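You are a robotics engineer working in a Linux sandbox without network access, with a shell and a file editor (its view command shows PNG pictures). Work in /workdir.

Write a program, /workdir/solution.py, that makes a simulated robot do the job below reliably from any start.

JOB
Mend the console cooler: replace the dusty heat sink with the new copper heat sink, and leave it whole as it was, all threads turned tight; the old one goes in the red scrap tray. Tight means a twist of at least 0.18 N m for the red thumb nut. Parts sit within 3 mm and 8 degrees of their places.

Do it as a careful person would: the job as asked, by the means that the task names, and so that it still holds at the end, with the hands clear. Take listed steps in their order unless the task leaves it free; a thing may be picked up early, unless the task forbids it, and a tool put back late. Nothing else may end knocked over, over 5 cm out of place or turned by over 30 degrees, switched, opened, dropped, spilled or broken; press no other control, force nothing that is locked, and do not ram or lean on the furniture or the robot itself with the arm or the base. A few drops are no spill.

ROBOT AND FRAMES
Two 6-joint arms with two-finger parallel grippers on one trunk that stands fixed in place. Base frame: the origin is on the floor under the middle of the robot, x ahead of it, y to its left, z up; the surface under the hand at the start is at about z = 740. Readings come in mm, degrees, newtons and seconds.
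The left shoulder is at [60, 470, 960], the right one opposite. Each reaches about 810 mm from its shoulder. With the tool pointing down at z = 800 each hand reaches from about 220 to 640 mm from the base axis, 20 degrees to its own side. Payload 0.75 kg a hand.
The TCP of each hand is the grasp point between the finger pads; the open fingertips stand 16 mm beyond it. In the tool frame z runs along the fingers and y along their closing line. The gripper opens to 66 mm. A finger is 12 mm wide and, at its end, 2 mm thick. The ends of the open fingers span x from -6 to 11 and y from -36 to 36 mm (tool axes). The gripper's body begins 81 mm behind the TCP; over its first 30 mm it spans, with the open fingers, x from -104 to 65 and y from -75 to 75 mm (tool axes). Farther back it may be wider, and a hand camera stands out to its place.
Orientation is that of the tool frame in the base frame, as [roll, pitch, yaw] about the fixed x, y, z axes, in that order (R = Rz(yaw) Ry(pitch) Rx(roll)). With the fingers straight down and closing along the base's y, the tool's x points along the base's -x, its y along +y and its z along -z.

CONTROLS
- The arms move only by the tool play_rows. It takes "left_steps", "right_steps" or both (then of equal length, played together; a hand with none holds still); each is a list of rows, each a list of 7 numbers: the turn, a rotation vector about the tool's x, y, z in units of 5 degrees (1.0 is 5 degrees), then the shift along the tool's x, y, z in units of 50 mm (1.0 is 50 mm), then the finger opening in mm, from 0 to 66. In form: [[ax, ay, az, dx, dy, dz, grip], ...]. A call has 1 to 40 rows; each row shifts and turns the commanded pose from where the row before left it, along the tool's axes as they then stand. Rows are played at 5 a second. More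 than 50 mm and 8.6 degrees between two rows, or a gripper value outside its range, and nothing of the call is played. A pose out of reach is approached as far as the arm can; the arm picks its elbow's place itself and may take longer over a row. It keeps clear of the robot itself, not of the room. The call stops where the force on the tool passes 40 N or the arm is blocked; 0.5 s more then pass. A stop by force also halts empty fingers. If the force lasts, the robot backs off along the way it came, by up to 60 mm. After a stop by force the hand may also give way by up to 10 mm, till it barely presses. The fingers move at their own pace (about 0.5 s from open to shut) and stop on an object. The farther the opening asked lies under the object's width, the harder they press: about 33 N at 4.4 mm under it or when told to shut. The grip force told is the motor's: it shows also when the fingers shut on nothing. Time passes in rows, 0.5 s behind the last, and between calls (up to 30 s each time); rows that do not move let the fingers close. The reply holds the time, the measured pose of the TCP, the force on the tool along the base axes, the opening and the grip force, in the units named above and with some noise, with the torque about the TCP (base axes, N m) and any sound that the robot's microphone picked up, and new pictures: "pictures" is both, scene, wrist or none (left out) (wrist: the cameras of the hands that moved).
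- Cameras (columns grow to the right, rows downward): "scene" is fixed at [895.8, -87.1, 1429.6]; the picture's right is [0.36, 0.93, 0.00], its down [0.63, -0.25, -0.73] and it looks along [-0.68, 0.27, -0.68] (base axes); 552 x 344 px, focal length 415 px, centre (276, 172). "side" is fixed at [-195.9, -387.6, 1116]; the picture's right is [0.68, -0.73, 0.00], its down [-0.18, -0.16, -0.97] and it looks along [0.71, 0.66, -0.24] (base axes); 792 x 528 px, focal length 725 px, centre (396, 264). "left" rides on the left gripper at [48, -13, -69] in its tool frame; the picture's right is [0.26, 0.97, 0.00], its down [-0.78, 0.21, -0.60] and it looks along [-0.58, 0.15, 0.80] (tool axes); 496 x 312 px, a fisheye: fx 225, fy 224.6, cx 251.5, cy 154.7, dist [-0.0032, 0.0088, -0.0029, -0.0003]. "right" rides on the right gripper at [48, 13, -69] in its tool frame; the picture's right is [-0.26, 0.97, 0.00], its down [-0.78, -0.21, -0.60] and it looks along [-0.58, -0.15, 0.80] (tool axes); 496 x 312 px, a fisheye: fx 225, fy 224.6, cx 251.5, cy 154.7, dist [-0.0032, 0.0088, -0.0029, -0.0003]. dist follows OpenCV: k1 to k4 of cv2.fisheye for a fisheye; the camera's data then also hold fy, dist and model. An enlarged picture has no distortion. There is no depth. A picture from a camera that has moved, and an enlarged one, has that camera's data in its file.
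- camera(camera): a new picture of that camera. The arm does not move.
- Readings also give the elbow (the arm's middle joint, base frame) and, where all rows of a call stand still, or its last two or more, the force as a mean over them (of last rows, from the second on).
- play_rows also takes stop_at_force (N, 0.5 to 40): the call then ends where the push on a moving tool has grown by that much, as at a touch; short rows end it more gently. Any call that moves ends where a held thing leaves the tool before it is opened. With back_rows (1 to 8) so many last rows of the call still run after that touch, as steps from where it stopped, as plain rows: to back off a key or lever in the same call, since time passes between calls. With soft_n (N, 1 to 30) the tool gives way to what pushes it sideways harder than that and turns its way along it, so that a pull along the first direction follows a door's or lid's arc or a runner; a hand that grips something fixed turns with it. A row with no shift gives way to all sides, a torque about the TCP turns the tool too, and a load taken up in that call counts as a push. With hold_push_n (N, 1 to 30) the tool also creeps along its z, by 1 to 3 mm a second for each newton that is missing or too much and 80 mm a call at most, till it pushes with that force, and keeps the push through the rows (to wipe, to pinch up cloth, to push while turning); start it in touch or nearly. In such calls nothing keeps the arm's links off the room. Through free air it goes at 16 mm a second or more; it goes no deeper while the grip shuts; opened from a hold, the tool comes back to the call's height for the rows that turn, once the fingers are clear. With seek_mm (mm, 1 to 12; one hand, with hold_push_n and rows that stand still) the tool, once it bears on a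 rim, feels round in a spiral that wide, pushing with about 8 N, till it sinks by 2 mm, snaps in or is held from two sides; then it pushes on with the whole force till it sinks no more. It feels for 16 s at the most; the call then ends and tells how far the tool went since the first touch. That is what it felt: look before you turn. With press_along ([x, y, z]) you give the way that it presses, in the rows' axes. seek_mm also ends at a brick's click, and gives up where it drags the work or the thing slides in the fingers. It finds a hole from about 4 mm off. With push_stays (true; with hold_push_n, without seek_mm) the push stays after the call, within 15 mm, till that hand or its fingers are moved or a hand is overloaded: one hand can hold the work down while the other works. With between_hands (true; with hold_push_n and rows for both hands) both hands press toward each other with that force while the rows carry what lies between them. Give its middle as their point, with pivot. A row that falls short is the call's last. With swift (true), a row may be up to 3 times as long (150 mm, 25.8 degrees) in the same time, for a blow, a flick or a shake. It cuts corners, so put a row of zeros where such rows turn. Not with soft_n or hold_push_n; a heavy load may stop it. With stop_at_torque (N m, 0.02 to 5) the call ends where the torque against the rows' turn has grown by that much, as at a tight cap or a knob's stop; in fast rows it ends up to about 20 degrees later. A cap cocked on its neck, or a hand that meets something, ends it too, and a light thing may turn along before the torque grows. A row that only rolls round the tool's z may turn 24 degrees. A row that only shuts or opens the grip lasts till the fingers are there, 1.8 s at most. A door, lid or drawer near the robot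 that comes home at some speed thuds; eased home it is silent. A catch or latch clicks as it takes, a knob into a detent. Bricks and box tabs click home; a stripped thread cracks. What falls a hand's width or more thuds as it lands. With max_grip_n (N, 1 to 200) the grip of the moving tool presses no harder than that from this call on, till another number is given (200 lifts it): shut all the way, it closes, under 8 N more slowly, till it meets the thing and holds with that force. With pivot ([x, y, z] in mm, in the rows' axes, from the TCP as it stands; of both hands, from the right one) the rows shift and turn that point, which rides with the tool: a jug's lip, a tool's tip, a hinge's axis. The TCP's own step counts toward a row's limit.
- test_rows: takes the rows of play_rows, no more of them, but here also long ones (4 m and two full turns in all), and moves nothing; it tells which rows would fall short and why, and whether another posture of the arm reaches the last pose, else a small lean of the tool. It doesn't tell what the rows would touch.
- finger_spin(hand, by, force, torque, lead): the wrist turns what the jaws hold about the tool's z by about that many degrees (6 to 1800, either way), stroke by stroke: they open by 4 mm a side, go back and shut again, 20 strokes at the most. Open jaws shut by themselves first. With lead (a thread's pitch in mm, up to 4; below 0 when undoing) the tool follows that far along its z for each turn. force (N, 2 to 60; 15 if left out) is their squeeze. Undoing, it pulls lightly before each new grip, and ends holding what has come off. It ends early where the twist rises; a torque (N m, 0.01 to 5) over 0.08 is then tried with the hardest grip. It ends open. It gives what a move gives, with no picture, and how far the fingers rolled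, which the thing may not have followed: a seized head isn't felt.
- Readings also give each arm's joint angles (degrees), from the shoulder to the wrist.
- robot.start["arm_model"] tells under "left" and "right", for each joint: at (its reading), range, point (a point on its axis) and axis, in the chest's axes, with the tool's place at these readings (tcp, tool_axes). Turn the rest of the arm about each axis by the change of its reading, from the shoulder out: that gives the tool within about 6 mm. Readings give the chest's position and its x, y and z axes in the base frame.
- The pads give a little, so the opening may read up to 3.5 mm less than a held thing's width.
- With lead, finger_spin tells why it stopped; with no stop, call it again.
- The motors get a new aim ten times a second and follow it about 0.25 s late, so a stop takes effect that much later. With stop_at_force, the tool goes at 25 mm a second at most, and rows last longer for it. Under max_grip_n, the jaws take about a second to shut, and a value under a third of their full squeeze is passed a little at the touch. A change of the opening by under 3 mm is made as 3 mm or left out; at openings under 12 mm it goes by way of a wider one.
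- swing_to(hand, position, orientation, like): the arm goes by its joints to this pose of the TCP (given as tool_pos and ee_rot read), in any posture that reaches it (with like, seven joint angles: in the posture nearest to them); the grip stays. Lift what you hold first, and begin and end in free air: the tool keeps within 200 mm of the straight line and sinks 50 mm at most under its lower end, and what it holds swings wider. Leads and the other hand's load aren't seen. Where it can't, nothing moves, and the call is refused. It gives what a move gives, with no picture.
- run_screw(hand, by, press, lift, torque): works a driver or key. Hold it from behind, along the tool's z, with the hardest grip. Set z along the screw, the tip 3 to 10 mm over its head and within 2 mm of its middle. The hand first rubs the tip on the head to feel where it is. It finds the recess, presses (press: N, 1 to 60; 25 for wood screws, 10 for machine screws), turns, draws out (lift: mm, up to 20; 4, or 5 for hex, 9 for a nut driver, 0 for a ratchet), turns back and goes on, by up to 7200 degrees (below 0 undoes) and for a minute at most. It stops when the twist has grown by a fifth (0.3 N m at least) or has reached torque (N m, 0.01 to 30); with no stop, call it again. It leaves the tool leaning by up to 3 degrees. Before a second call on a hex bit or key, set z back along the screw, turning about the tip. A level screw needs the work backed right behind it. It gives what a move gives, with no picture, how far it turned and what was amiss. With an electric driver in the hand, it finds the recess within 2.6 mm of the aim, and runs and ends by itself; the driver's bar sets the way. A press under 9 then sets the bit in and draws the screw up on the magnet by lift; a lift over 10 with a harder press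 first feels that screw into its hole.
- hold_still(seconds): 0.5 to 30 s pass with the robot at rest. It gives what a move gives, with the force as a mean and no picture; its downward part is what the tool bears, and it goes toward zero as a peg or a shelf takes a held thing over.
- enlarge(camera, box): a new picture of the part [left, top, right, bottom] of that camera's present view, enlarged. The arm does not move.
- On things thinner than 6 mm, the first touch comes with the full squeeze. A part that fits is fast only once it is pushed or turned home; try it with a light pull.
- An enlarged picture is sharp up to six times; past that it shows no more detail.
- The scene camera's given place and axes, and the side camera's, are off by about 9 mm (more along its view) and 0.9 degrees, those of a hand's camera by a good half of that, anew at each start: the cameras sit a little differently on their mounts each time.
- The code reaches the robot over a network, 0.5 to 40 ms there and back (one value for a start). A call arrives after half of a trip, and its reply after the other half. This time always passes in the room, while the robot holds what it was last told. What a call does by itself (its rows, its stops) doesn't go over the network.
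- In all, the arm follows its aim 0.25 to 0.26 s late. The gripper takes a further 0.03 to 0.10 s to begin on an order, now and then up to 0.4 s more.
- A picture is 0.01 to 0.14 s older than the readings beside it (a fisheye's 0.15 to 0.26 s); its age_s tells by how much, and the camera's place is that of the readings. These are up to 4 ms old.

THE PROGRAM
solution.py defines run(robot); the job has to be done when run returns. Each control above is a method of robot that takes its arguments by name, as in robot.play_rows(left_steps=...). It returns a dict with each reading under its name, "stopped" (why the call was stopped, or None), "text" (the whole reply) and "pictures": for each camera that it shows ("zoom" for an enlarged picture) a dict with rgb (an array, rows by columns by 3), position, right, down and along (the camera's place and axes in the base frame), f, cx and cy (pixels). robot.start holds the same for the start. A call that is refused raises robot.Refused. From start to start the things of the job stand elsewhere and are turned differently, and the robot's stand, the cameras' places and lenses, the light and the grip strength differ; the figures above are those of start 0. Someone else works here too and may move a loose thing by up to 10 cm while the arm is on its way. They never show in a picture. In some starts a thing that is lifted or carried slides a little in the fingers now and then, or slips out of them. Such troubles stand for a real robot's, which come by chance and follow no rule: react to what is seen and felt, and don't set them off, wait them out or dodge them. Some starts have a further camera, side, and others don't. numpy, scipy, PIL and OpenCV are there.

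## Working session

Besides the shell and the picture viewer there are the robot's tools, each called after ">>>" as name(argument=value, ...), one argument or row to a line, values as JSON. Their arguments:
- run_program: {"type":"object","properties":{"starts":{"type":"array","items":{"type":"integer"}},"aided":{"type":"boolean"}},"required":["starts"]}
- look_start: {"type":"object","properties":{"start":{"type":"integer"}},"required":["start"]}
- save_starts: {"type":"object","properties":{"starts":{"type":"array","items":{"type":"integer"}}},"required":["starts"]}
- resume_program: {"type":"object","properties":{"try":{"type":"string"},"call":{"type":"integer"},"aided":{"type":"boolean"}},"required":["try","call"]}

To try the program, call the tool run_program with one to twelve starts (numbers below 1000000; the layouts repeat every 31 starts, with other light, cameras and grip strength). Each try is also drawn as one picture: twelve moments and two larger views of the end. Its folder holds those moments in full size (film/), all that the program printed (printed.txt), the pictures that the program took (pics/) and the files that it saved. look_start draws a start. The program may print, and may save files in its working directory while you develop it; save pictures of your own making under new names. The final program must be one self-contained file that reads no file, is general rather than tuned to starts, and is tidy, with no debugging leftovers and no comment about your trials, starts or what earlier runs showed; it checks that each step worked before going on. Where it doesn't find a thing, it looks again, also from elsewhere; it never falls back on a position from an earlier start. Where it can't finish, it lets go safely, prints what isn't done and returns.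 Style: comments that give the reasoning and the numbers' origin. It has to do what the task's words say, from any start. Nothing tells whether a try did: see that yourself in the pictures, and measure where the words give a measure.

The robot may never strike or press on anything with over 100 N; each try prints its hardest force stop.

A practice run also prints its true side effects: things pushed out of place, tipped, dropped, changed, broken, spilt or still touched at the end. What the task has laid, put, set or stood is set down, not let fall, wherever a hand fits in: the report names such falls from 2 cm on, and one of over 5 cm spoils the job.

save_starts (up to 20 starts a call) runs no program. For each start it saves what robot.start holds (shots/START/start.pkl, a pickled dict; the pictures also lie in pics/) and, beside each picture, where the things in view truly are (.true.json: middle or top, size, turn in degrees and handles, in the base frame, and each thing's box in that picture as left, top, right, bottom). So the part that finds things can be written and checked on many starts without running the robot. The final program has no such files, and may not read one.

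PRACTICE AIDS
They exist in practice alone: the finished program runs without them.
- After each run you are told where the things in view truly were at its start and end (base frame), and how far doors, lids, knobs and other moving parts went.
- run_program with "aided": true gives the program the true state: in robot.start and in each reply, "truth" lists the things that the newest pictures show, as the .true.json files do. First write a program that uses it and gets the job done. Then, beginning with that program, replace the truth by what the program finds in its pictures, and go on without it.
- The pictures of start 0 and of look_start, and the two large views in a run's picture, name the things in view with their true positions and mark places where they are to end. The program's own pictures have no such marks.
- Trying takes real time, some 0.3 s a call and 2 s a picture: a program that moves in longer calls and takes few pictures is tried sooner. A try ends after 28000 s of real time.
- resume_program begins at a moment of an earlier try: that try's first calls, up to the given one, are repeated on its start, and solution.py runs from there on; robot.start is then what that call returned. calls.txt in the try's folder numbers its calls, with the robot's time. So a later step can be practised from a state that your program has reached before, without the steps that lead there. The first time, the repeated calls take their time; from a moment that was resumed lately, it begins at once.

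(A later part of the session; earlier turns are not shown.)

View /tmp/m.png

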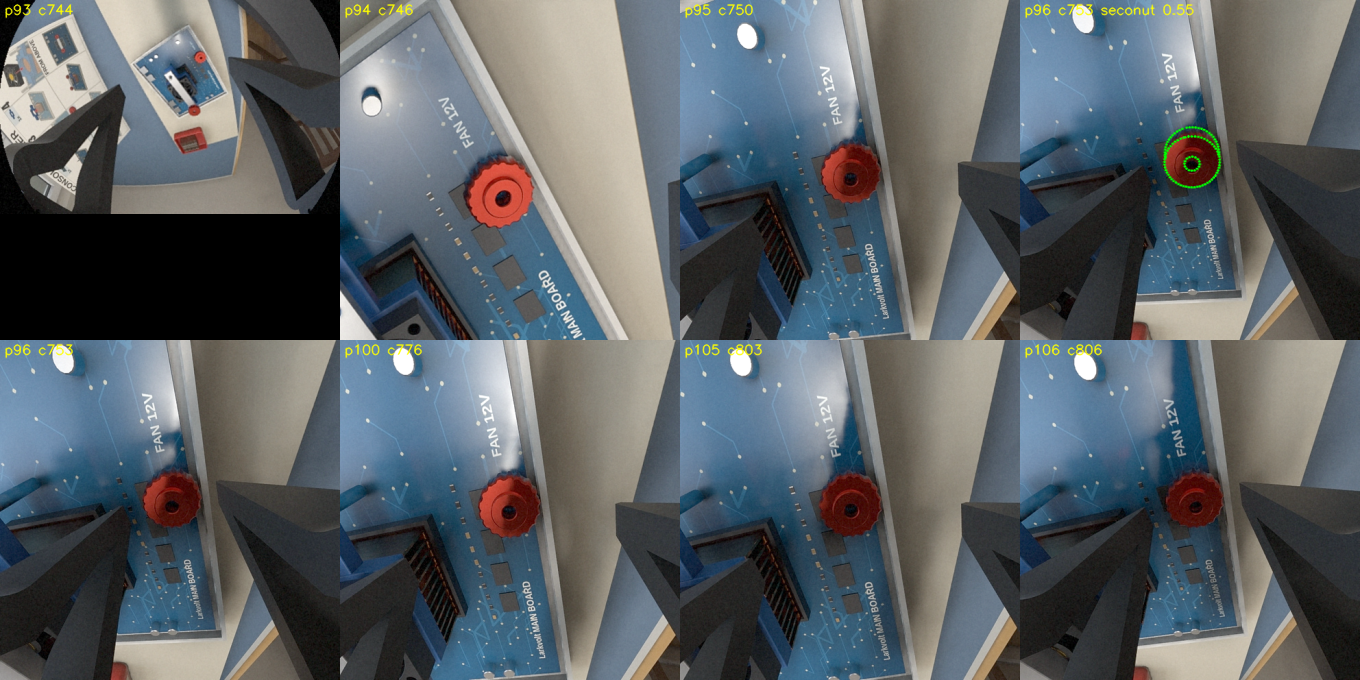

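```bash
cd /workdir/dev; wc -l p*.py; cat p9_job.py
```

```text
   23 p0_head.py
   57 p1_pose.py
  117 p2_shape.py
  212 p3_models.py
  164 p4_fit.py
   69 p4b_find.py
   43 p5_kin.py
  193 p6_arm.py
  421 p7_eyes.py
  145 p8_plan.py
  467 p9_job.py
   17 plot.py
   13 pz_run.py
 1941 total


# ---------------------------------------------------------------------------
# The job
# ---------------------------------------------------------------------------

CARRY = BOARD + 122         # a carried part's foot passes over the nuts on their studs
GRIP = 20                   # N: firm for parts of a few hundred grams, and harmless to the fins
HARDEST = 200               # this limit leaves the grip its full force
END_ROLL = 166              # a stroke on a nut runs from one such roll to the other
PITCH = 1.0                 # of the studs' thread
SHARE = 50                  # degrees for one nut before the other's turn: 0.14 mm of the bar's tilt
TIGHT = 0.28                # N m: 0.18 are asked for, and the wrist's measure is off by up to 0.06


class Job(Planner):

    # --- feeling the way down ---

    def lower(self, T, heights, behind=4):
        """Goes down through the heights over the pose. Where it bears, it tells how high it is.

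        Each stage starts from the measured pose, which keeps the hand on its line. Bearing on
        something, the hand stays behind its aim and the force grows by about 3 N a millimetre.
        """
        arm = self.arm
        for height in heights:
            step = np.clip(norm(raised(T, height)[:3, 3] - arm.tool[:3, 3]) / 2, 1.5, 4)
            done = arm.move(raised(T, height), step=step, free=False)
            self.check_held()
            over = arm.tool[2, 3] - T[2, 3]
            if not done or over - height + (arm.push - 3) / 3 > behind:
                arm.play([arm.slack()])
                return over
        return None

    def centre(self, T, within):
        """Brings the hand to the pose and leaves it slack there. The joints stick and jump, which
        leaves any move 1 or 2 mm off by chance; so it is repeated, asking a little less each time."""
        def is_there(ease):
            off = (inv(T) @ self.arm.tool)[:3, 3]
            return norm(off[:2]) < within + ease and abs(off[2]) < 1.5 + ease

        for ease in np.arange(0, 2, 0.1):
            if is_there(ease) and self.arm.play([self.arm.slack()]) and is_there(ease + 0.5):
                return
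            self.go(T, step=4)
        raise Trouble('the hand does not get to its place')

    def check_held(self):
        """Raises Lost if the fingers no longer hold the part."""
        thing = self.held
        if thing and abs(self.arm.opening + 0.7 - thing.size[1]) > 2.5:
            thing.T, self.held = self.arm.tool @ self.in_hand, None
            raise Lost(thing)

    def go(self, *poses, **options):
        try:
            super().go(*poses, **options)
        finally:
            self.check_held()

    def look_in_hand(self):
        """A picture past the held part, or None if that does not show."""
        view = self.arm.picture((100, 0, 400, 300))
        self.check_held()
        return view if self.see_held(view) else None

    # --- picking up and putting down ---

    def take(self, thing, grasp):
        arm = self.arm
        arm.grip = OPEN
        self.travel(thing.T @ shift(z=50) @ grasp, CARRY + 19)
        for height, spread in ((50, 6.0), (18, 2.0)):
            if height < 50:
                arm.grip = opening_for(thing)
                self.go(thing.T @ shift(z=height) @ grasp, step=10)
            if not thing.seated:
                self.see(thing, spread)
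            elif height < 50:
                self.look_at_console()
            if not self.can_hold(arm, thing, thing.T, grasp, self.least_room, 0):
                raise Trouble(f'the {thing.name} cannot be gripped as planned')
        for height in (10, 5):
            self.go(thing.T @ shift(z=height) @ grasp, step=4)
        if self.lower(thing.T @ grasp, (2, 0)) is not None:
            raise Lost(thing)
        self.centre(thing.T @ grasp, 1.5)
        arm.play([arm.slack(), 0, 0], max_grip_n=GRIP)
        self.held, self.in_hand = thing, inv(grasp)
        self.check_held()
        self.lift(thing)

    def lift(self, thing):
        """Lifts the part just gripped off whatever it sits on; the first millimetres are felt."""
        arm, start = self.arm, self.arm.tool
        on_stud, inside = thing.seated and thing in self.nuts, self.in_console(thing.T)
        thing.seated = thing.askew = False
        for height in (3, 7, 11):
            self.go(raised(start, height), step=2, free=False)
            # Friction alone reads 7 N at most; a console that hangs on a nut, 10 N and more.
            if on_stud and arm.push < -9 and arm.tool[2, 3] < start[2, 3] + height - 4:
                self.go(start, step=2, free=False)
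                self.release()
                thing.T, thing.seated = raised(self.console.T @ thing.seat, THREAD - 1), True
                raise Trouble(f'the {thing.name} is still on its thread')
        if inside and thing in self.nuts and self.rise_of(thing) < -40:
            # Fallen on the circuit board, it may lie under the collar's wing, which is 20 mm wide.
            y = (inv(self.console.T) @ thing.T)[1, 3]
            start = shift(*np.sign(y) * max(28 - abs(y), 0) * self.console.T[:3, 1]) @ start
            self.go(raised(start, 11), step=4, free=False)
        for height in np.arange(22, inside * thing.entry + 30, 15):
            self.go(raised(start, height), step=4, free=False)

    def carry(self, place, height):
        T = raised(place @ inv(self.in_hand), height)
        self.travel(T, CARRY + T[2, 3] - height - place[2, 3])

    def release(self):
        arm, thing = self.arm, self.held
        thing.T, self.held = arm.tool @ self.in_hand, None
        arm.play([opening_for(thing)])
        self.go(raised(arm.tool, 25), step=6)

    def lay(self, thing, place):
        """Sets the held thing down on the ground or in the tray. The last 45 mm are felt, since
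        something as tall as a heat sink may have been put there."""
        in_tray = inv(self.tray.T) @ place
        self.carry(place, 60)
        self.look_in_hand()         # if it does not show, it is set down as it was last seen
        if norm(in_tray[:2, 3]) < 40:
            self.see(self.tray, 6.0)
            place = self.tray.T @ in_tray
        T = next((place @ grasp for arm, grasp in self.held_grasps()
                  if self.can_hold(arm, thing, place, grasp, self.least_room, 0)), None)
        if T is None:
            raise Trouble(f'the {thing.name} cannot be set down as planned')
        self.go(raised(T, 45), step=8)
        # At full reach, friction alone holds the hand back by up to 6 mm in such long stages.
        over = self.lower(T, range(37, 4, -8), 8) or self.lower(T, range(2, -11, -3))
        if over is None or over > 6:
            self.strike_off(thing, place)
            raise Trouble(f'the {thing.name} did not land where the ground should be')
        self.release()

    def seat(self, thing, place):
        """Puts the held part into the console, and tells whether it went in.

        Part and console are measured in one picture, so most errors of the hand cancel. Chamfers
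        and pointed pins take up 1.5 mm. If the part still bears on a rim, it is lifted and tried
        again, later a little to each side.
        """
        in_console, rest = inv(self.console.T) @ place, THREAD * (thing in self.nuts)
        self.carry(place, thing.entry + 14)
        for aside in ((0, 0), (0, 0), (1.2, 0), (-1.2, 0), (0, 1.2), (0, -1.2)):
            view = self.look_in_hand()
            if view is None:
                break
            self.see_console(view)
            place = self.console.T @ shift(*aside) @ in_console
            T = place @ inv(self.in_hand)
            if not self.can_hold(self.arm, thing, place, inv(self.in_hand), self.least_room, 0):
                break
            for height in (9, 6, 4, 3.5, 3, 3, 3):
                self.go(raised(T, thing.entry + height), step=3)
                miss = apply(self.arm.tool @ self.in_hand, thing.marks) - apply(place, thing.marks)
                if height <= 4 and np.abs(miss[:, :2]).max() < 0.6:
                    break
            entering = thing.entry + np.arange(1, -8, -2)
            over = self.lower(T, [*entering[entering > rest + 4], *np.arange(entering[-1] - 6, rest + 4, -6),
                                  *(rest + np.arange(3, -8, -2))])
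            if over is not None and abs(over - rest) < 2.5:
                self.release()
                return True
            self.go(raised(T, thing.entry + 12), step=4, free=False)
        return False

    def note_seat(self, thing, rise=0.0):
        """Notes whether the part, as last seen, is in its seat, which then tells its pose better.

        One that has missed lies higher by its entry, at one of its marks at least. A nut may
        stand anywhere on its thread; the rise expected holds unless it is clearly elsewhere.
        """
        seat = self.console.T @ thing.seat
        turned = yaw_of(inv(seat) @ thing.T)
        seat = seat @ rot_z(turned - wrap(turned, thing.period))
        if thing in self.nuts:
            seen = np.clip(self.rise_of(thing), 0, THREAD)
            seat = raised(seat, rise if abs(seen - rise) < 2 else seen)
        miss = apply(thing.T, thing.marks) - apply(seat, thing.marks)
        thing.seated = (np.linalg.norm(miss[:, :2], axis=1).max() < 3 and miss[:, 2].min() > -5
                        and miss[:, 2].max() < np.clip(thing.entry / 4, 2.2, 5))
        thing.askew = not thing.seated
        if thing.seated:
            thing.T = seat
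        return thing.seated

    def shows_in_seat(self, thing, rise=0.0):
        """Looks at the console, and tells whether the part sits in it, about rise over its seat."""
        view = self.look_at_console()
        seat = raised(self.console.T @ thing.seat, rise)
        turned = yaw_of(inv(seat) @ thing.T)
        fit = self.fit(view, thing, [seat @ rot_z(turned - wrap(turned, thing.period))],
                       thing.sigma(2, 2, 2))
        if fit.share > thing.least:
            thing.T = fit.T
            return self.note_seat(thing, rise)
        return False

    def move_once(self, thing, goals):
        """One pick and place towards one of the poses that goals() lists, or else to a free spot.
        Tells whether the thing has arrived."""
        arm, grasp, place, last = self.plan(thing, goals and goals())
        if arm is not self.arm:
            self.use(arm)       # its calibration shifts what is noted, so the plan is made anew
            return False
        if not self.held:
            self.take(thing, grasp)
        if not self.in_console(place):
            self.lay(thing, place)
            return last and (goals is None or self.check_in_tray(thing))
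        place = min(goals(), key=lambda goal: norm(six(inv(place) @ goal)))
        if not self.seat(thing, place):
            self.lay(thing, self.plan(thing, None)[2])      # a new grasp may suit better
        elif not self.shows_in_seat(thing, THREAD * (thing in self.nuts)):
            raise Lost(thing)
        return thing.seated

    def fit_part(self, part):
        return part.seated or self.move_once(part, lambda: self.seats(part))

    def check_in_tray(self, thing, spread=2.5):
        self.see(self.tray, spread)
        self.see(thing, spread)
        off = (inv(self.tray.T) @ thing.T)[:3, 3]
        return np.abs(off[:2]).max() < 30 and off[2] < 10 and tilt_of(thing.T) < 8

    # --- when something goes wrong ---

    def persist(self, attempt, *details):
        """Repeats the attempt till it tells that it has worked, and recovers from its troubles."""
        trouble = None
        for _ in range(10):
            try:
                if trouble:
                    print('Trying again:', trouble)
                    self.recover(trouble)
                trouble = None
                if attempt(*details):
                    return
            except Trouble as new:
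                trouble = new
        raise trouble or Trouble('ten attempts did not do it')

    def back_off(self):
        """Draws the hand up, clear of everything. Fingers that hold no part let go first."""
        arm = self.arm
        if not self.held and arm.grip == 0:
            arm.play([min(arm.opening + 12, OPEN)])
        if arm.tool[2, 3] < CARRY + 19:
            self.go(raised(arm.tool, 25), step=4, free=False)
            self.go(raised(arm.tool, max(CARRY + 19 - arm.tool[2, 3], 0)), step=10)

    def recover(self, trouble):
        self.back_off()
        if not isinstance(trouble, Lost):
            return
        thing = trouble.thing
        if not self.held:
            self.arm.grip = OPEN
        if thing.seat is None:
            return self.find(thing)
        if self.in_console(thing.T):
            self.look_down_on(self.console.T[:3, 3], BOARD + 190)
            if self.shows_in_seat(thing, np.clip(self.rise_of(thing), 0, THREAD) * (thing in self.nuts)):
                return
        thing.seated, thing.askew = False, True
        self.find(thing)
        self.note_seat(thing)

    def clear_away(self):
        """Sets down what is held, if that can be done, and clears the hands away."""
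        for last in (self.back_off, lambda: self.held and self.persist(self.move_once, self.held, None),
                     lambda: self.go_home(self.arm)):
            try:
                last()
            except (Trouble, self.robot.Refused) as trouble:
                print('While letting go:', trouble)

    # --- the thumb nuts ---

    def spin_pose(self, arm, nut, roll):
        """The grasp for turning a nut. At the end of its reach the hand leans a little; the round
        nut then rolls between the pads as in a universal joint. The open fingertips, 20 mm off the
        axis, dip by 0.35 mm a degree, so the hand stays that much higher over the bar."""
        head = apply(nut.T, (0, 0, 9))
        for lean in range(13):
            T = leaned(nut.T @ grasp_of(nut, 0, 0) @ shift(0.5), head, SHOULDER[arm.side], lean)
            T = raised(T, 0.35 * lean)
            if all(arm.reaches(raised(arm.rolled(T, 0), height), 2) for height in (0, 25)):
                return arm.rolled(T, roll), lean
        return None, np.inf

    def rise_of(self, nut):
        """How far the nut is taken to stand over its seat."""
        return (inv(self.console.T @ nut.seat) @ nut.T)[2, 3]

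    def see_nut(self, nut, turned):
        """Notes the nut's rise after a turn. The count of the turns tells it better than a picture,
        which is off by up to 1.5 mm; but the picture shows a nut that has stayed far behind."""
        rise = self.rise_of(nut) - turned / 360 * PITCH
        view = self.look_at_console()
        seat = self.console.T @ nut.seat
        fit = self.fit(view, nut, [raised(seat, min(rise, THREAD))], (1, 1, 2, 0.3, 0.3, 1))
        if fit.share < nut.least:
            raise Lost(nut)
        seen = (inv(seat) @ fit.T)[2, 3] + 0.45     # against the shaded side, it fits that much low
        behind = max(np.sign(turned) * (seen - min(rise, THREAD)) - 1.5, 0)
        nut.T = raised(seat, min(rise + 0.6 * np.sign(turned) * behind, THREAD))
        return seen

    def come_to(self, nut, roll):
        def strain(arm):
            """Leaning counts most; in the last 30 mm of its reach an arm also moves coarsely."""
            T, lean = self.spin_pose(arm, nut, 0)
            return 2 + lean if lean else max(norm(wrist_of(arm.side, T)) + 30 - arm.reach, 0) / 15

        self.use(min(self.arms, key=lambda arm: strain(arm) + 0.5 * (arm is not self.arm)))
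        T, _ = self.spin_pose(self.arm, nut, roll)
        if T is None:
            raise Trouble(f'the {nut.name} is out of reach')
        self.arm.grip = opening_for(nut)
        self.travel(raised(T, 25), CARRY + 19)
        self.look_at_console()
        for height in (14, 7, 3):
            self.go(raised(self.spin_pose(self.arm, nut, roll)[0], height), step=4)

    def grip_nut(self, nut, force):
        self.arm.play([self.arm.slack(), 0, 0], max_grip_n=force)
        if abs(self.arm.opening + 0.7 - nut.size[1]) > 2.5:
            raise Trouble(f'the fingers missed the {nut.name}')

    def stroke(self, nut, by, force):
        """One turn of the wrist on the nut; by > 0 does it up. The hand is centred anew each time,
        since a nut that is held off the axis creeps out of the pads."""
        arm, start = self.arm, -np.sign(by) * END_ROLL
        self.centre(self.spin_pose(arm, nut, start)[0], 0.9)
        self.grip_nut(nut, force)
        done = arm.play(arm.rolls(start, start + by))
        turned = arm.read_q[5] - start
        if not done:        # the nut is noted as low as it may be, for it may have become tight
            nut.T = raised(nut.T, -min(max(turned, by) / 360 * PITCH, self.rise_of(nut)))
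            raise Trouble(f'the fingers slid off the {nut.name}')
        arm.play([opening_for(nut) - 5, *arm.rolls(arm.read_q[5], start)])
        self.see_nut(nut, turned)

    def undo(self, nut):
        """Turns the nut till it rests on the stud's tip. Only breaking it loose takes force."""
        self.come_to(nut, END_ROLL)
        for _ in range(12):
            rise = self.rise_of(nut)
            self.stroke(nut, -2 * END_ROLL, HARDEST if rise < 0.5 else 12)
            if rise > THREAD - 0.7:         # that stroke ended well past the thread's end
                return self.go(raised(self.arm.tool, 20), step=6)
        raise Trouble(f'the {nut.name} does not come off')

    def remove_nut(self, nut):
        if nut.seated and self.rise_of(nut) < THREAD - 0.1:
            self.undo(nut)
        return self.move_once(nut, None)

    def run_down(self, nut):
        """Turns the nut down till it just clears the bar. The bar rocks on the fan like a see-saw,
        so neither nut may press on it before the other is there too. The last half turn is felt,
        since a fast stroke on a tight nut would drag the console."""
        self.come_to(nut, -END_ROLL)
        for _ in range(12):
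            left = 360 * self.rise_of(nut) / PITCH
            if left < 220:
                self.twist_up(nut, left, TIGHT / 2)
                return True
            self.stroke(nut, min(left - 180, 2 * END_ROLL), 12)
        nut.seated = False      # it has not caught, so it is lifted and put on anew
        raise Trouble(f'the {nut.name} does not go down its thread')

    def replace_nut(self, nut):
        if not nut.seated:
            if not self.fit_part(nut):
                return False
            nut.T = raised(self.console.T @ nut.seat, THREAD)
        return self.run_down(nut)

    def twist_up(self, nut, by, enough):
        """Does the nut up in steps, by so many degrees at most; tells whether it took enough twist.

        On the nut's corners the pads slip at 0.2 N m; on the next flats they hold 0.4. A hand that
        slips for long rolls off the nut sideways, so it lets go when it has strayed 2.5 mm.
        """
        arm = self.arm
        self.centre(self.spin_pose(arm, nut, -END_ROLL)[0], 0.9)
        friction = 0.0
        for _ in range(3):
            arm.play([arm.aim @ rot_z(3), arm.grip])
            friction += arm.twist / 3
        self.grip_nut(nut, HARDEST)
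        start, roll, twist = arm.tool, arm.read_q[5], 0.0
        while (twist < enough and arm.read_q[5] - roll < by and arm.opening > nut.size[1] - 2.5
               and abs((inv(arm.tool) @ start)[0, 3]) < 2.5):
            # The twist grows by 0.01 N m a degree, on a tight nut by 0.03, so it ends little too high.
            loose = twist < 0.08 and arm.read_q[5] - roll > 3
            if not arm.play([arm.aim @ rot_z(12 if loose else 5), 0, 0]):
                raise Trouble(f'the fingers slid off the {nut.name}')
            twist = arm.twist - friction
        arm.play([opening_for(nut) - 5])
        nut.T = self.console.T @ nut.seat
        if abs(self.see_nut(nut, 0)) > 2:
            raise Trouble(f'the {nut.name} is stuck above the bar')
        self.go(raised(arm.tool, 20), step=6)
        return twist >= enough

    def tighten(self):
        """The nuts in turn, so that the bar stays level, till both have been found tight and the
        first of them again after that."""
        tight = 0
        for nut in 10 * self.nuts[::-1]:
            self.come_to(nut, -END_ROLL)
            tight = tight + 1 if self.twist_up(nut, SHARE, TIGHT) else 0
            if tight == 3:
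                return True
        raise Trouble('the thumb nuts do not get tight')

    # --- the whole job ---

    def keep_spots(self):
        """The largest parts choose first, lest the small ones break up the room."""
        for part in (self.collar, self.dusty, self.bar, self.fan, *self.nuts):
            spots = self.free_spots(part)
            part.spot = next(self.parking(self.arm, part, grasp_of(part, 0, 0), spots), None)

    def look_round(self):
        self.survey()
        self.keep_spots()
        return True

    def scrap(self):
        return self.move_once(self.dusty, self.tray_places)

    def check_scrap(self):
        """Someone may have moved the tray or the old sink meanwhile."""
        if not self.held:
            self.look_down_on(self.tray.T[:3, 3])
            if self.check_in_tray(self.dusty, 6.0):
                return True
        return self.scrap()

    def steps(self):
        """(words, method, its arguments) of each step. The leaflet gives the order of the parts."""
        covers = (self.bar, self.fan, self.collar)
        return [('look the workplace over', self.look_round),
                *((f'take off the {nut.name}', self.remove_nut, nut) for nut in self.nuts),
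                *((f'take off the {part.name}', self.move_once, part, None) for part in covers),
                ('put the dusty heat sink in the tray', self.scrap),
                *((f'fit the {part.name}', self.fit_part, part) for part in (self.copper, *covers[::-1])),
                *((f'screw on the {nut.name}', self.replace_nut, nut) for nut in self.nuts),
                ('tighten the thumb nuts', self.tighten),
                ('check the scrap tray', self.check_scrap)]
```

```bash
cd /workdir/dev; cat p8_plan.py
```

```text
# ---------------------------------------------------------------------------
# Planning: which arm, which grasp, and where a part is laid down
# ---------------------------------------------------------------------------

def grasp_of(thing, turn, lean):
    """The tool's pose in the thing's frame. It leans about the closing line, so the pads lie flat.

    A nut is held on the tool's axis, so that rolling spins it true; all else in the middle of
    the pads.
    """
    tips = thing.tips + 5 * abs(np.sin(np.radians(lean)))
    return (rot_z(turn) @ shift(z=tips) @ rot_y(180 + lean)
            @ shift(-0.5 if thing.period == 1 else -2.8, 0, -16))


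def opening_for(thing):
    return min(thing.size[1] + 14, OPEN)


class Planner(Workplace):
    least_room = -2.0       # what the present plan may shrink to, once things are seen from near

    def gaps(self, arm, T, thing):
        """The room between the open hand at that pose and each thing but the one it is after."""
        hand = arm.hand(opening_for(thing))
        gap = functools.partial(room_between, hand, T)
        yield gap(self.wide_stand, np.eye(4))
        yield max(gap(self.wide_page, self.leaflet), 0)     # no room, but no collision either
        yield gap(self.page, self.leaflet)
        yield from (gap(other.shape, other.T) for other in self.things[1:] if other is not thing)
        ground = min(apply(T, hand.corners)[:, 2].min() - TABLE, gap(self.board.shape, self.board.T))
        if ground < 2:      # the fingertips are meant to come near it
            yield ground if ground > -2 else -np.inf

    def can_hold(self, arm, thing, place, grasp, room=2.0, spare=4.0):
        """Whether the arm can hold the thing at that place, and lift it clear of it."""
        T = place @ grasp
        lift = 15 + (thing.entry if self.in_console(place) else 0)
        return (arm.reaches(T, spare) and arm.reaches(raised(T, lift), spare)
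                and not any(norm(T[:2, 3] - other[:2, 3]) < 12 and norm(turn_of(inv(other) @ T)) < 10
                            for other in self.balked)
                and all(gap >= room for gap in self.gaps(arm, T, thing)))

    def grasps(self, thing, places, room, most):
        """(arm, grasp) that suit one of the places and lean by most degrees or less: upright ones
        and the working arm first, and among equals the one with the least roll. Where room is
        short, a square part is also taken by its other two sides."""
        square_too = room < 2 and thing.size[0] == thing.size[1]
        choices = []
        for arm, lean in itertools.product(self.arms, range(-most, most + 1, 3)):
            cost = abs(lean) + (0 if arm is self.arm else 6 if arm.calibrated else 14)
            for turn in range(0, 360, 30 if thing in self.nuts else 90 if square_too else 180):
                grasp = grasp_of(thing, turn, lean)
                near = [place for place in places if arm.near(place @ grasp)]
                if near:
                    roll = abs(joints(arm.side, near[0] @ grasp)[5])
                    choices.append((cost + roll / 180, arm, grasp, near))
        for _, arm, grasp, near in sorted(choices, key=lambda choice: choice[0]):
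            if any(self.can_hold(arm, thing, place, grasp, room) for place in near):
                yield arm, grasp

    def held_grasps(self):
        """The grasp on the held part. Then the same with the part up to 12 degrees aslant, which
        may suit the arm better: it is set down on an edge, 12 mm high at most, and settles."""
        for tilt in (0, 4, -4, 8, -8, 12, -12):
            high = self.held.size[0] * abs(np.sin(np.radians(tilt)))
            if high < 12:
                yield self.arm, shift(z=high / 2) @ rot_y(tilt) @ inv(self.in_hand)

    def seats(self, thing):
        """Its poses in the console. The new sink may go either way round, a nut any way."""
        turns = range(0, 360, 30) if thing in self.nuts else (0, 180) if thing is self.copper else (0,)
        return [self.console.T @ thing.seat @ rot_z(turn) for turn in turns]

    def tray_places(self):
        """Poses on the tray's floor: in the middle, or drawn 14 mm towards a side or corner."""
        return [self.tray.T @ pose((x, y, 4), (0, 0, turn)) for x, y, step in
                [(0, 0, 15)] + [(x, y, 90) for x in (-14, 14) for y in (-14, 14)]
                for turn in range(0, 360, step)]

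    def free_spots(self, thing):
        """Poses on bare ground with room for the thing and the fingers, the handiest first."""
        free, to_board = self.bare.astype(np.uint8), inv(self.board.T)
        for other in self.things[1:]:
            for place in (other.T, other.spot):
                if other is not thing and place is not None:
                    size = other.size[:2] + (6, 6 if other in (self.console, self.tray) else 24)
                    corners = apply(to_board @ place, [(*c, 0) for c in rect(0, 0, *size)])[:, :2]
                    cv2.fillConvexPoly(free, np.int32((corners - (self.xs[0], self.ys[0])) / 2), 0)
        near, to_leaflet = (self.console.T if thing.spot is None else thing.spot)[:2, 3], inv(self.leaflet)
        spots = []
        for turn in range(0, 180, 15):
            fits = []
            for margin in ((8, 24), (28, 44)):      # just enough, and with room to spare
                cells = apply(rot_z(turn), [(*c, 0) for c in rect(0, 0, *(thing.size[:2] + margin) / 2)])
                kernel = cv2.fillConvexPoly(np.zeros((91, 91), np.uint8), np.int32(cells[:, :2] + 45.5), 1)
                fits.append(cv2.erode(free, kernel, borderType=cv2.BORDER_CONSTANT, borderValue=0))
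            for row, column in 4 * np.argwhere(fits[0][::4, ::4]):
                point = apply(self.board.T, (self.xs[column], self.ys[row], 0))
                behind = max(apply(to_leaflet, point)[1], 0)    # a part has to be carried high to get there
                cost = norm(point[:2] - near) + 2 * behind + (0 if fits[1][row, column] else 200)
                spots.append((cost, turn, *point[:2], self.level_at(point)))
        turns = {turn: rot_z(yaw_of(self.board.T) + turn) for turn in range(0, 360, 15)}
        poses = np.zeros((len(spots), 2, 4, 4))
        for pair, (_, turn, *point) in zip(poses, sorted(spots)):
            pair[:] = turns[turn], turns[turn + 180]
            pair[:, :3, 3] = point
        return poses.reshape(-1, 4, 4)

    def parking(self, arm, thing, grasp, spots, room=2.0, spare=25.0):
        """The spots where the arm can lay the thing down, with enough room and reach to spare
        that it can be taken again though it lies a little off."""
        return (spot for spot in spots[arm.near(spots @ grasp, spare)]
                if self.can_hold(arm, thing, spot, grasp, max(room + 5, 3), spare))

    def plan(self, thing, goals):
        """(arm, grasp, place, whether that is a goal) for the next move of the thing.

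        With no goals, the place is a free spot. If no one grasp suits both where the thing lies
        and a goal, it is a free spot from which another grasp does. Two moves with a hand that
        leans little come before one with a hand that leans much. At the very last, the hand's
        box, which is larger than the hand, may overlap a neighbour by 15 mm.
        """
        spots = self.free_spots(thing)
        for most, room in ((24, 2.0), (33, 2.0), (42, -2.0), (42, -15.0)):
            holds, self.least_room = [], min(room - 2, -2)
            for arm, grasp in self.held_grasps() if self.held else self.grasps(thing, [thing.T], room, most):
                holds.append((arm, grasp))
                if goals is None:
                    places = self.parking(arm, thing, grasp, spots, room, 25 if room > 0 else 5)
                else:
                    places = sorted(goals, key=lambda goal: abs(joints(arm.side, goal @ grasp)[5])
                                    + 5 * norm(goal[:3, 3] - goals[0][:3, 3]))
                for place in places:
                    if self.can_hold(arm, thing, place, grasp, room):
                        return arm, grasp, place, True
            onward = list(itertools.islice(self.grasps(thing, goals or [], room + 2, most), 4))
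            for (arm, grasp), (other, regrasp) in itertools.product(holds, onward):
                relays = spots[other.near(spots @ regrasp, 12)]
                for spot in self.parking(arm, thing, grasp, relays, room, 8):
                    if self.can_hold(other, thing, spot, regrasp, max(room + 5, 3), 12):
                        return arm, grasp, spot, False
        raise Trouble(f'there is no place for the {thing.name}') if self.held else Lost(thing)
```

```bash
cd /workdir/dev; cat p6_arm.py; cat p5_kin.py; cat pz_run.py; cat p0_head.py
```

```text
# ---------------------------------------------------------------------------
# One arm: moving it exactly in spite of friction and of wrong joint zeros
# ---------------------------------------------------------------------------

# Friction lets each joint trail its aim. Reading minus aim, in degrees, while the joint turns
# up (first row) and down (second row), as measured; each arm refines its own copy as it goes.
LAG = np.array([[-0.15, 0.3, 0.0, -0.15, -0.25, -0.25],
                [0.15, 1.8, 0.6, 0.15, 0.25, 0.25]])
OPEN = 66.0
# The joints' ranges. Wrist pitch is kept over 12 degrees: near 0 the two rolls line up and race.
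LOWEST = np.array([-170, -100, 5, -150, 12, -169])
HIGHEST = np.array([170, 69.5, 170, 150, 123, 169])
STRAIGHTEST = 33.0          # the elbow's angle at full reach; the robot stops it at 31


def reach_of(elbow_zero):
    return norm(wrist_of('left', forward('left', (0, 0, STRAIGHTEST + elbow_zero, 0, 0, 0))))


class Trouble(Exception):
    """A step that did not work."""


class Lost(Trouble):
    """A thing is not where it should be."""

    def __init__(self, thing):
        super().__init__(f'the {thing.name} is not where it was')
        self.thing = thing


class Arm:
    def __init__(self, robot, side):
        self.robot, self.side = robot, side
        self.zeros = np.zeros(6)            # true joint angles minus read ones
        self.reach = reach_of(0.0)          # how far the wrist gets from the shoulder
        self.lag = LAG.copy()
        self.grip = OPEN
        self.calibrated = False
        self.take(robot.start)
        self.aim = self.slack()             # the commanded pose, from which the next row starts
        self.lens = View(robot.start['pictures'][side])
        self.mount = inv(self.read) @ self.lens.told

    def take(self, reply):
        self.reply = reply
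        self.read = shift(*reply[self.side + '_tool_pos'])
        self.read[:3, :3] = Rotation.from_euler(
            'xyz', reply[self.side + '_ee_rot'], degrees=True).as_matrix()
        self.read_q = joints(self.side, self.read)
        self.opening = reply[self.side + '_opening']
        if reply.get('stopped'):            # the robot then takes its reading as the aim
            self.aim = self.read.copy()

    @property
    def tool(self):
        return forward(self.side, self.read_q + self.zeros)

    @property
    def camera(self):
        return self.tool @ self.mount

    @property
    def push(self):
        """The upward force on the tool. Friction alone gives about 3 N while it sinks."""
        return self.reply[self.side + '_force'][2]

    @property
    def twist(self):
        """The torque against a rising roll, friction included.

        The last joint gives way by a degree for 0.14 N m. That and the torque reading are each
        off by about 0.04 N m, so their mean is taken.
        """
        return (0.14 * (joints(self.side, self.aim)[5] - self.read_q[5])
                - self.read[:3, 2] @ self.reply[self.side + '_wrist_torque']) / 2

    def hand(self, opening):
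        return hand_shape(opening, tuple(self.mount[:3, 3].round()))

    def near(self, poses, spare=0.0):
        """Whether a pose, or each of many, is near enough to leave spare mm of reach."""
        return np.linalg.norm(wrist_of(self.side, poses), axis=-1) < self.reach - spare

    def reaches(self, T, spare=0.0):
        """Whether the pose can be taken, with spare mm of reach and degrees of roll left."""
        if not self.near(T, spare):
            return False
        q = joints(self.side, T) - self.zeros
        return (q > LOWEST).all() and (q < HIGHEST).all() and abs(q[5]) < HIGHEST[5] - spare

    def rolled(self, T, roll):
        """The pose turned about its z, so that the last joint reads roll."""
        return T @ rot_z(roll + self.zeros[5] - joints(self.side, T)[5])

    def within_reach(self, T):
        """The pose, drawn level towards the shoulder if it lies too far out."""
        x, y, z = wrist_of(self.side, T)
        excess = max(0.0, 1 - np.sqrt(self.reach ** 2 - z * z) / np.hypot(x, y))
        return shift(-excess * x, -excess * y) @ T

    def play(self, aims, **options):
        """Plays rows through the aims: poses, or numbers that set the grip. True if all ran."""
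        rows = []
        for aim in aims:
            if np.isscalar(aim):
                self.grip = float(aim)
                rows.append([0.0] * 6 + [self.grip])
                continue
            start, whole = self.aim, six(inv(self.aim) @ aim)
            pure_roll = norm(whole[:5]) < 1e-6
            count = int(max(norm(whole[:3]) / 49, norm(whole[3:]) / (23.9 if pure_roll else 8.5))) + 1
            for k in range(count):
                stage = between(start, aim, (k + 1) / count)
                step, self.aim = six(inv(self.aim) @ stage), stage
                rows.append([*(step[3:] / 5).tolist(), *(step[:3] / 50).tolist(), self.grip])
        for k in range(0, len(rows), 40):
            self.take(self.robot.play_rows(**{self.side + '_steps': rows[k:k + 40]}, **options))
            if self.reply['stopped']:
                return False
        return True

    def line(self, A, B, step=30.0):
        """The true joint angles along the straight line between two poses, step mm apart at most.
        The tool's roll goes by its joint, which cannot pass its stop."""
        q0, q1 = joints(self.side, A), joints(self.side, B)
        count = int(max(norm(B[:3, 3] - A[:3, 3]) / step, np.abs(q1 - q0).max() / min(7.0, step))) + 1
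        for share in np.arange(1, count + 1) / count:
            stage = between(A @ rot_z(-q0[5]), B @ rot_z(-q1[5]), share)
            yield np.r_[joints(self.side, self.within_reach(stage))[:5], q0[5] + share * (q1[5] - q0[5])]

    def move(self, *poses, step=30.0, free=True, **options):
        """Moves the true tool along straight lines through the poses, step mm a row.

        Each joint's aim leads by its lag, so that the tool itself keeps to the line. A move
        through free air tells what the lags are.
        """
        here, q = self.tool, self.read_q
        lag = q - joints(self.side, self.aim)
        aims, run = [], np.zeros(6)
        for T in map(self.within_reach, poses):
            for wanted in self.line(here, T, step):
                change = wanted - self.zeros - q
                q = q + change
                run = np.where(run * change > 0, run + change, change)
                lag = np.where(np.abs(run) < 0.03, lag, np.where(run > 0, *self.lag))
                aims.append(forward(self.side, q - lag))
            here = T
        done = self.play(aims, **options)
        miss = np.where(np.abs(run) < 0.03, 0, self.read_q - q)
        if done and np.abs(miss).max() > 3:     # more than any lag: the robot has cut the aim short
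            self.settle()
            return False
        if done and free:       # sag shifts both lags of a joint, friction only the one in use
            self.lag += miss * np.where([run > 0, run < 0], 0.5, 0.3)
            self.lag = np.clip(self.lag, LAG - 1, LAG + 1)
        return done

    def rolls(self, start, end, step=23.8):
        """Aims that turn the last joint alone from one reading to the other."""
        base = self.aim @ rot_z(-joints(self.side, self.aim)[5])
        return [base @ rot_z(angle)
                for angle in np.linspace(start, end, int(abs(end - start) / step) + 2)[1:]]

    def slack(self):
        """The aim that leaves each joint in the middle of its friction, pressing on nothing."""
        return forward(self.side, self.read_q - self.lag.mean(0))

    def settle(self):
        """Sets the commanded pose anew, without moving. No reading tells that pose, and rows only
        add to it, so the noted one drifts; but a swing states it outright."""
        T = self.slack()
        try:
            reply = self.robot.swing_to(
                hand=self.side, position=T[:3, 3].tolist(), like=self.reply[self.side + '_joint angles'],
                orientation=Rotation.from_matrix(T[:3, :3]).as_euler('xyz', degrees=True).tolist())
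        except self.robot.Refused:
            return
        self.aim = T
        self.take(reply)

    def picture(self, box=None):
        """A picture of the hand's camera, enlarged to the box. Its pose is the calibrated one."""
        # A picture is up to 0.26 s older than the readings, so the arm has to be at rest.
        self.take(self.robot.hold_still(seconds=0.5))
        if box is None:
            view = View(self.robot.camera(camera=self.side)['pictures'][self.side])
        else:
            view = View(self.robot.enlarge(camera=self.side, box=list(box))['pictures']['zoom'])
        view.pose = self.camera
        return view


# ---------------------------------------------------------------------------
# The arms' geometry (lengths and ranges as robot.start["arm_model"] gives them)
# ---------------------------------------------------------------------------

SHOULDER = {'left': np.array([60.0, 470.0, 960.0]), 'right': np.array([60.0, -470.0, 960.0])}
UPPER_ARM, ELBOW_OFFSET, FOREARM, HAND = 300.0, 59.55, 300.0, 199.7


def forward(side, q):
    """Tool pose for azimuth, shoulder, elbow, forearm roll, wrist pitch and tool roll."""
    T = shift(*SHOULDER[side]) @ rot_z(q[0]) @ rot_y(q[1]) @ shift(ELBOW_OFFSET, 0, UPPER_ARM)
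    T = T @ rot_y(q[2] - 90) @ shift(FOREARM) @ rot_x(q[3]) @ rot_y(q[4]) @ rot_x(q[5])
    return T @ shift(HAND) @ rot_y(90)


def wrist_of(side, T):
    return T[..., :3, 3] - HAND * T[..., :3, 2] - SHOULDER[side]


def joints(side, T):
    """The joint angles, elbow up, that give the tool pose T."""
    wrist = wrist_of(side, T)
    upper, span = np.hypot(ELBOW_OFFSET, UPPER_ARM), norm(wrist)

    def angle(a, b, opposite):
        return np.degrees(np.arccos(np.clip((a * a + b * b - opposite ** 2) / (2 * a * b), -1, 1)))

    crank = np.degrees(np.arctan2(ELBOW_OFFSET, UPPER_ARM))
    azimuth = np.degrees(np.arctan2(wrist[1], wrist[0]))
    shoulder = np.degrees(np.arccos(wrist[2] / span)) - angle(span, upper, FOREARM) - crank
    elbow = 180 - angle(upper, FOREARM, span) + crank
    rest = inv(rot_z(azimuth) @ rot_y(shoulder + elbow - 90)) @ T @ rot_y(-90)
    return np.array([azimuth, shoulder, elbow,
                     *Rotation.from_matrix(rest[:3, :3]).as_euler('XYX', degrees=True)])


def between(A, B, share):
    """The pose that share of the way from A to B."""
    T = A @ pose(turn=share * turn_of(inv(A) @ B))
    T[:3, 3] = A[:3, 3] + share * (B[:3, 3] - A[:3, 3])
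    return T


def run(robot):
    job = Job(robot)
    steps = job.steps()
    for k, (_, *step) in enumerate(steps):
        try:
            job.persist(*step)
        except (Trouble, robot.Refused) as trouble:
            print(f'Stopped, for {trouble}. Not done:', '; '.join(words for words, *_ in steps[k:]))
            return job.clear_away()
    job.clear_away()
    print('The cooler is mended.')
"""Mends the console cooler: the dusty heat sink goes to the scrap tray, the copper one in its place.

The cooler is a stack on two threaded studs: heat sink, air collar, fan, clamp bar and two thumb
nuts. It is taken down from the top, each part is laid on a bare spot, and it is built up again.

Seeing   Each thing has a model of its edges, which is fitted to enlarged pictures of the hand's
         camera. A held part and the console are measured in the same picture.
Moving   The joints' zeros and the camera's place on the hand are found from views of the console.
         Each joint's aim leads by its friction, and the last millimetres are felt.
Checking Every grip is checked by the opening, every fit by its depth and by a picture, and the nuts
         by their twist. A step that fails is tried again after a new look.
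"""
import functools
import itertools

import numpy as np
import cv2
from numpy.linalg import inv
from scipy import ndimage
from scipy.optimize import least_squares
from scipy.spatial import ConvexHull
from scipy.spatial.transform import Rotation
```

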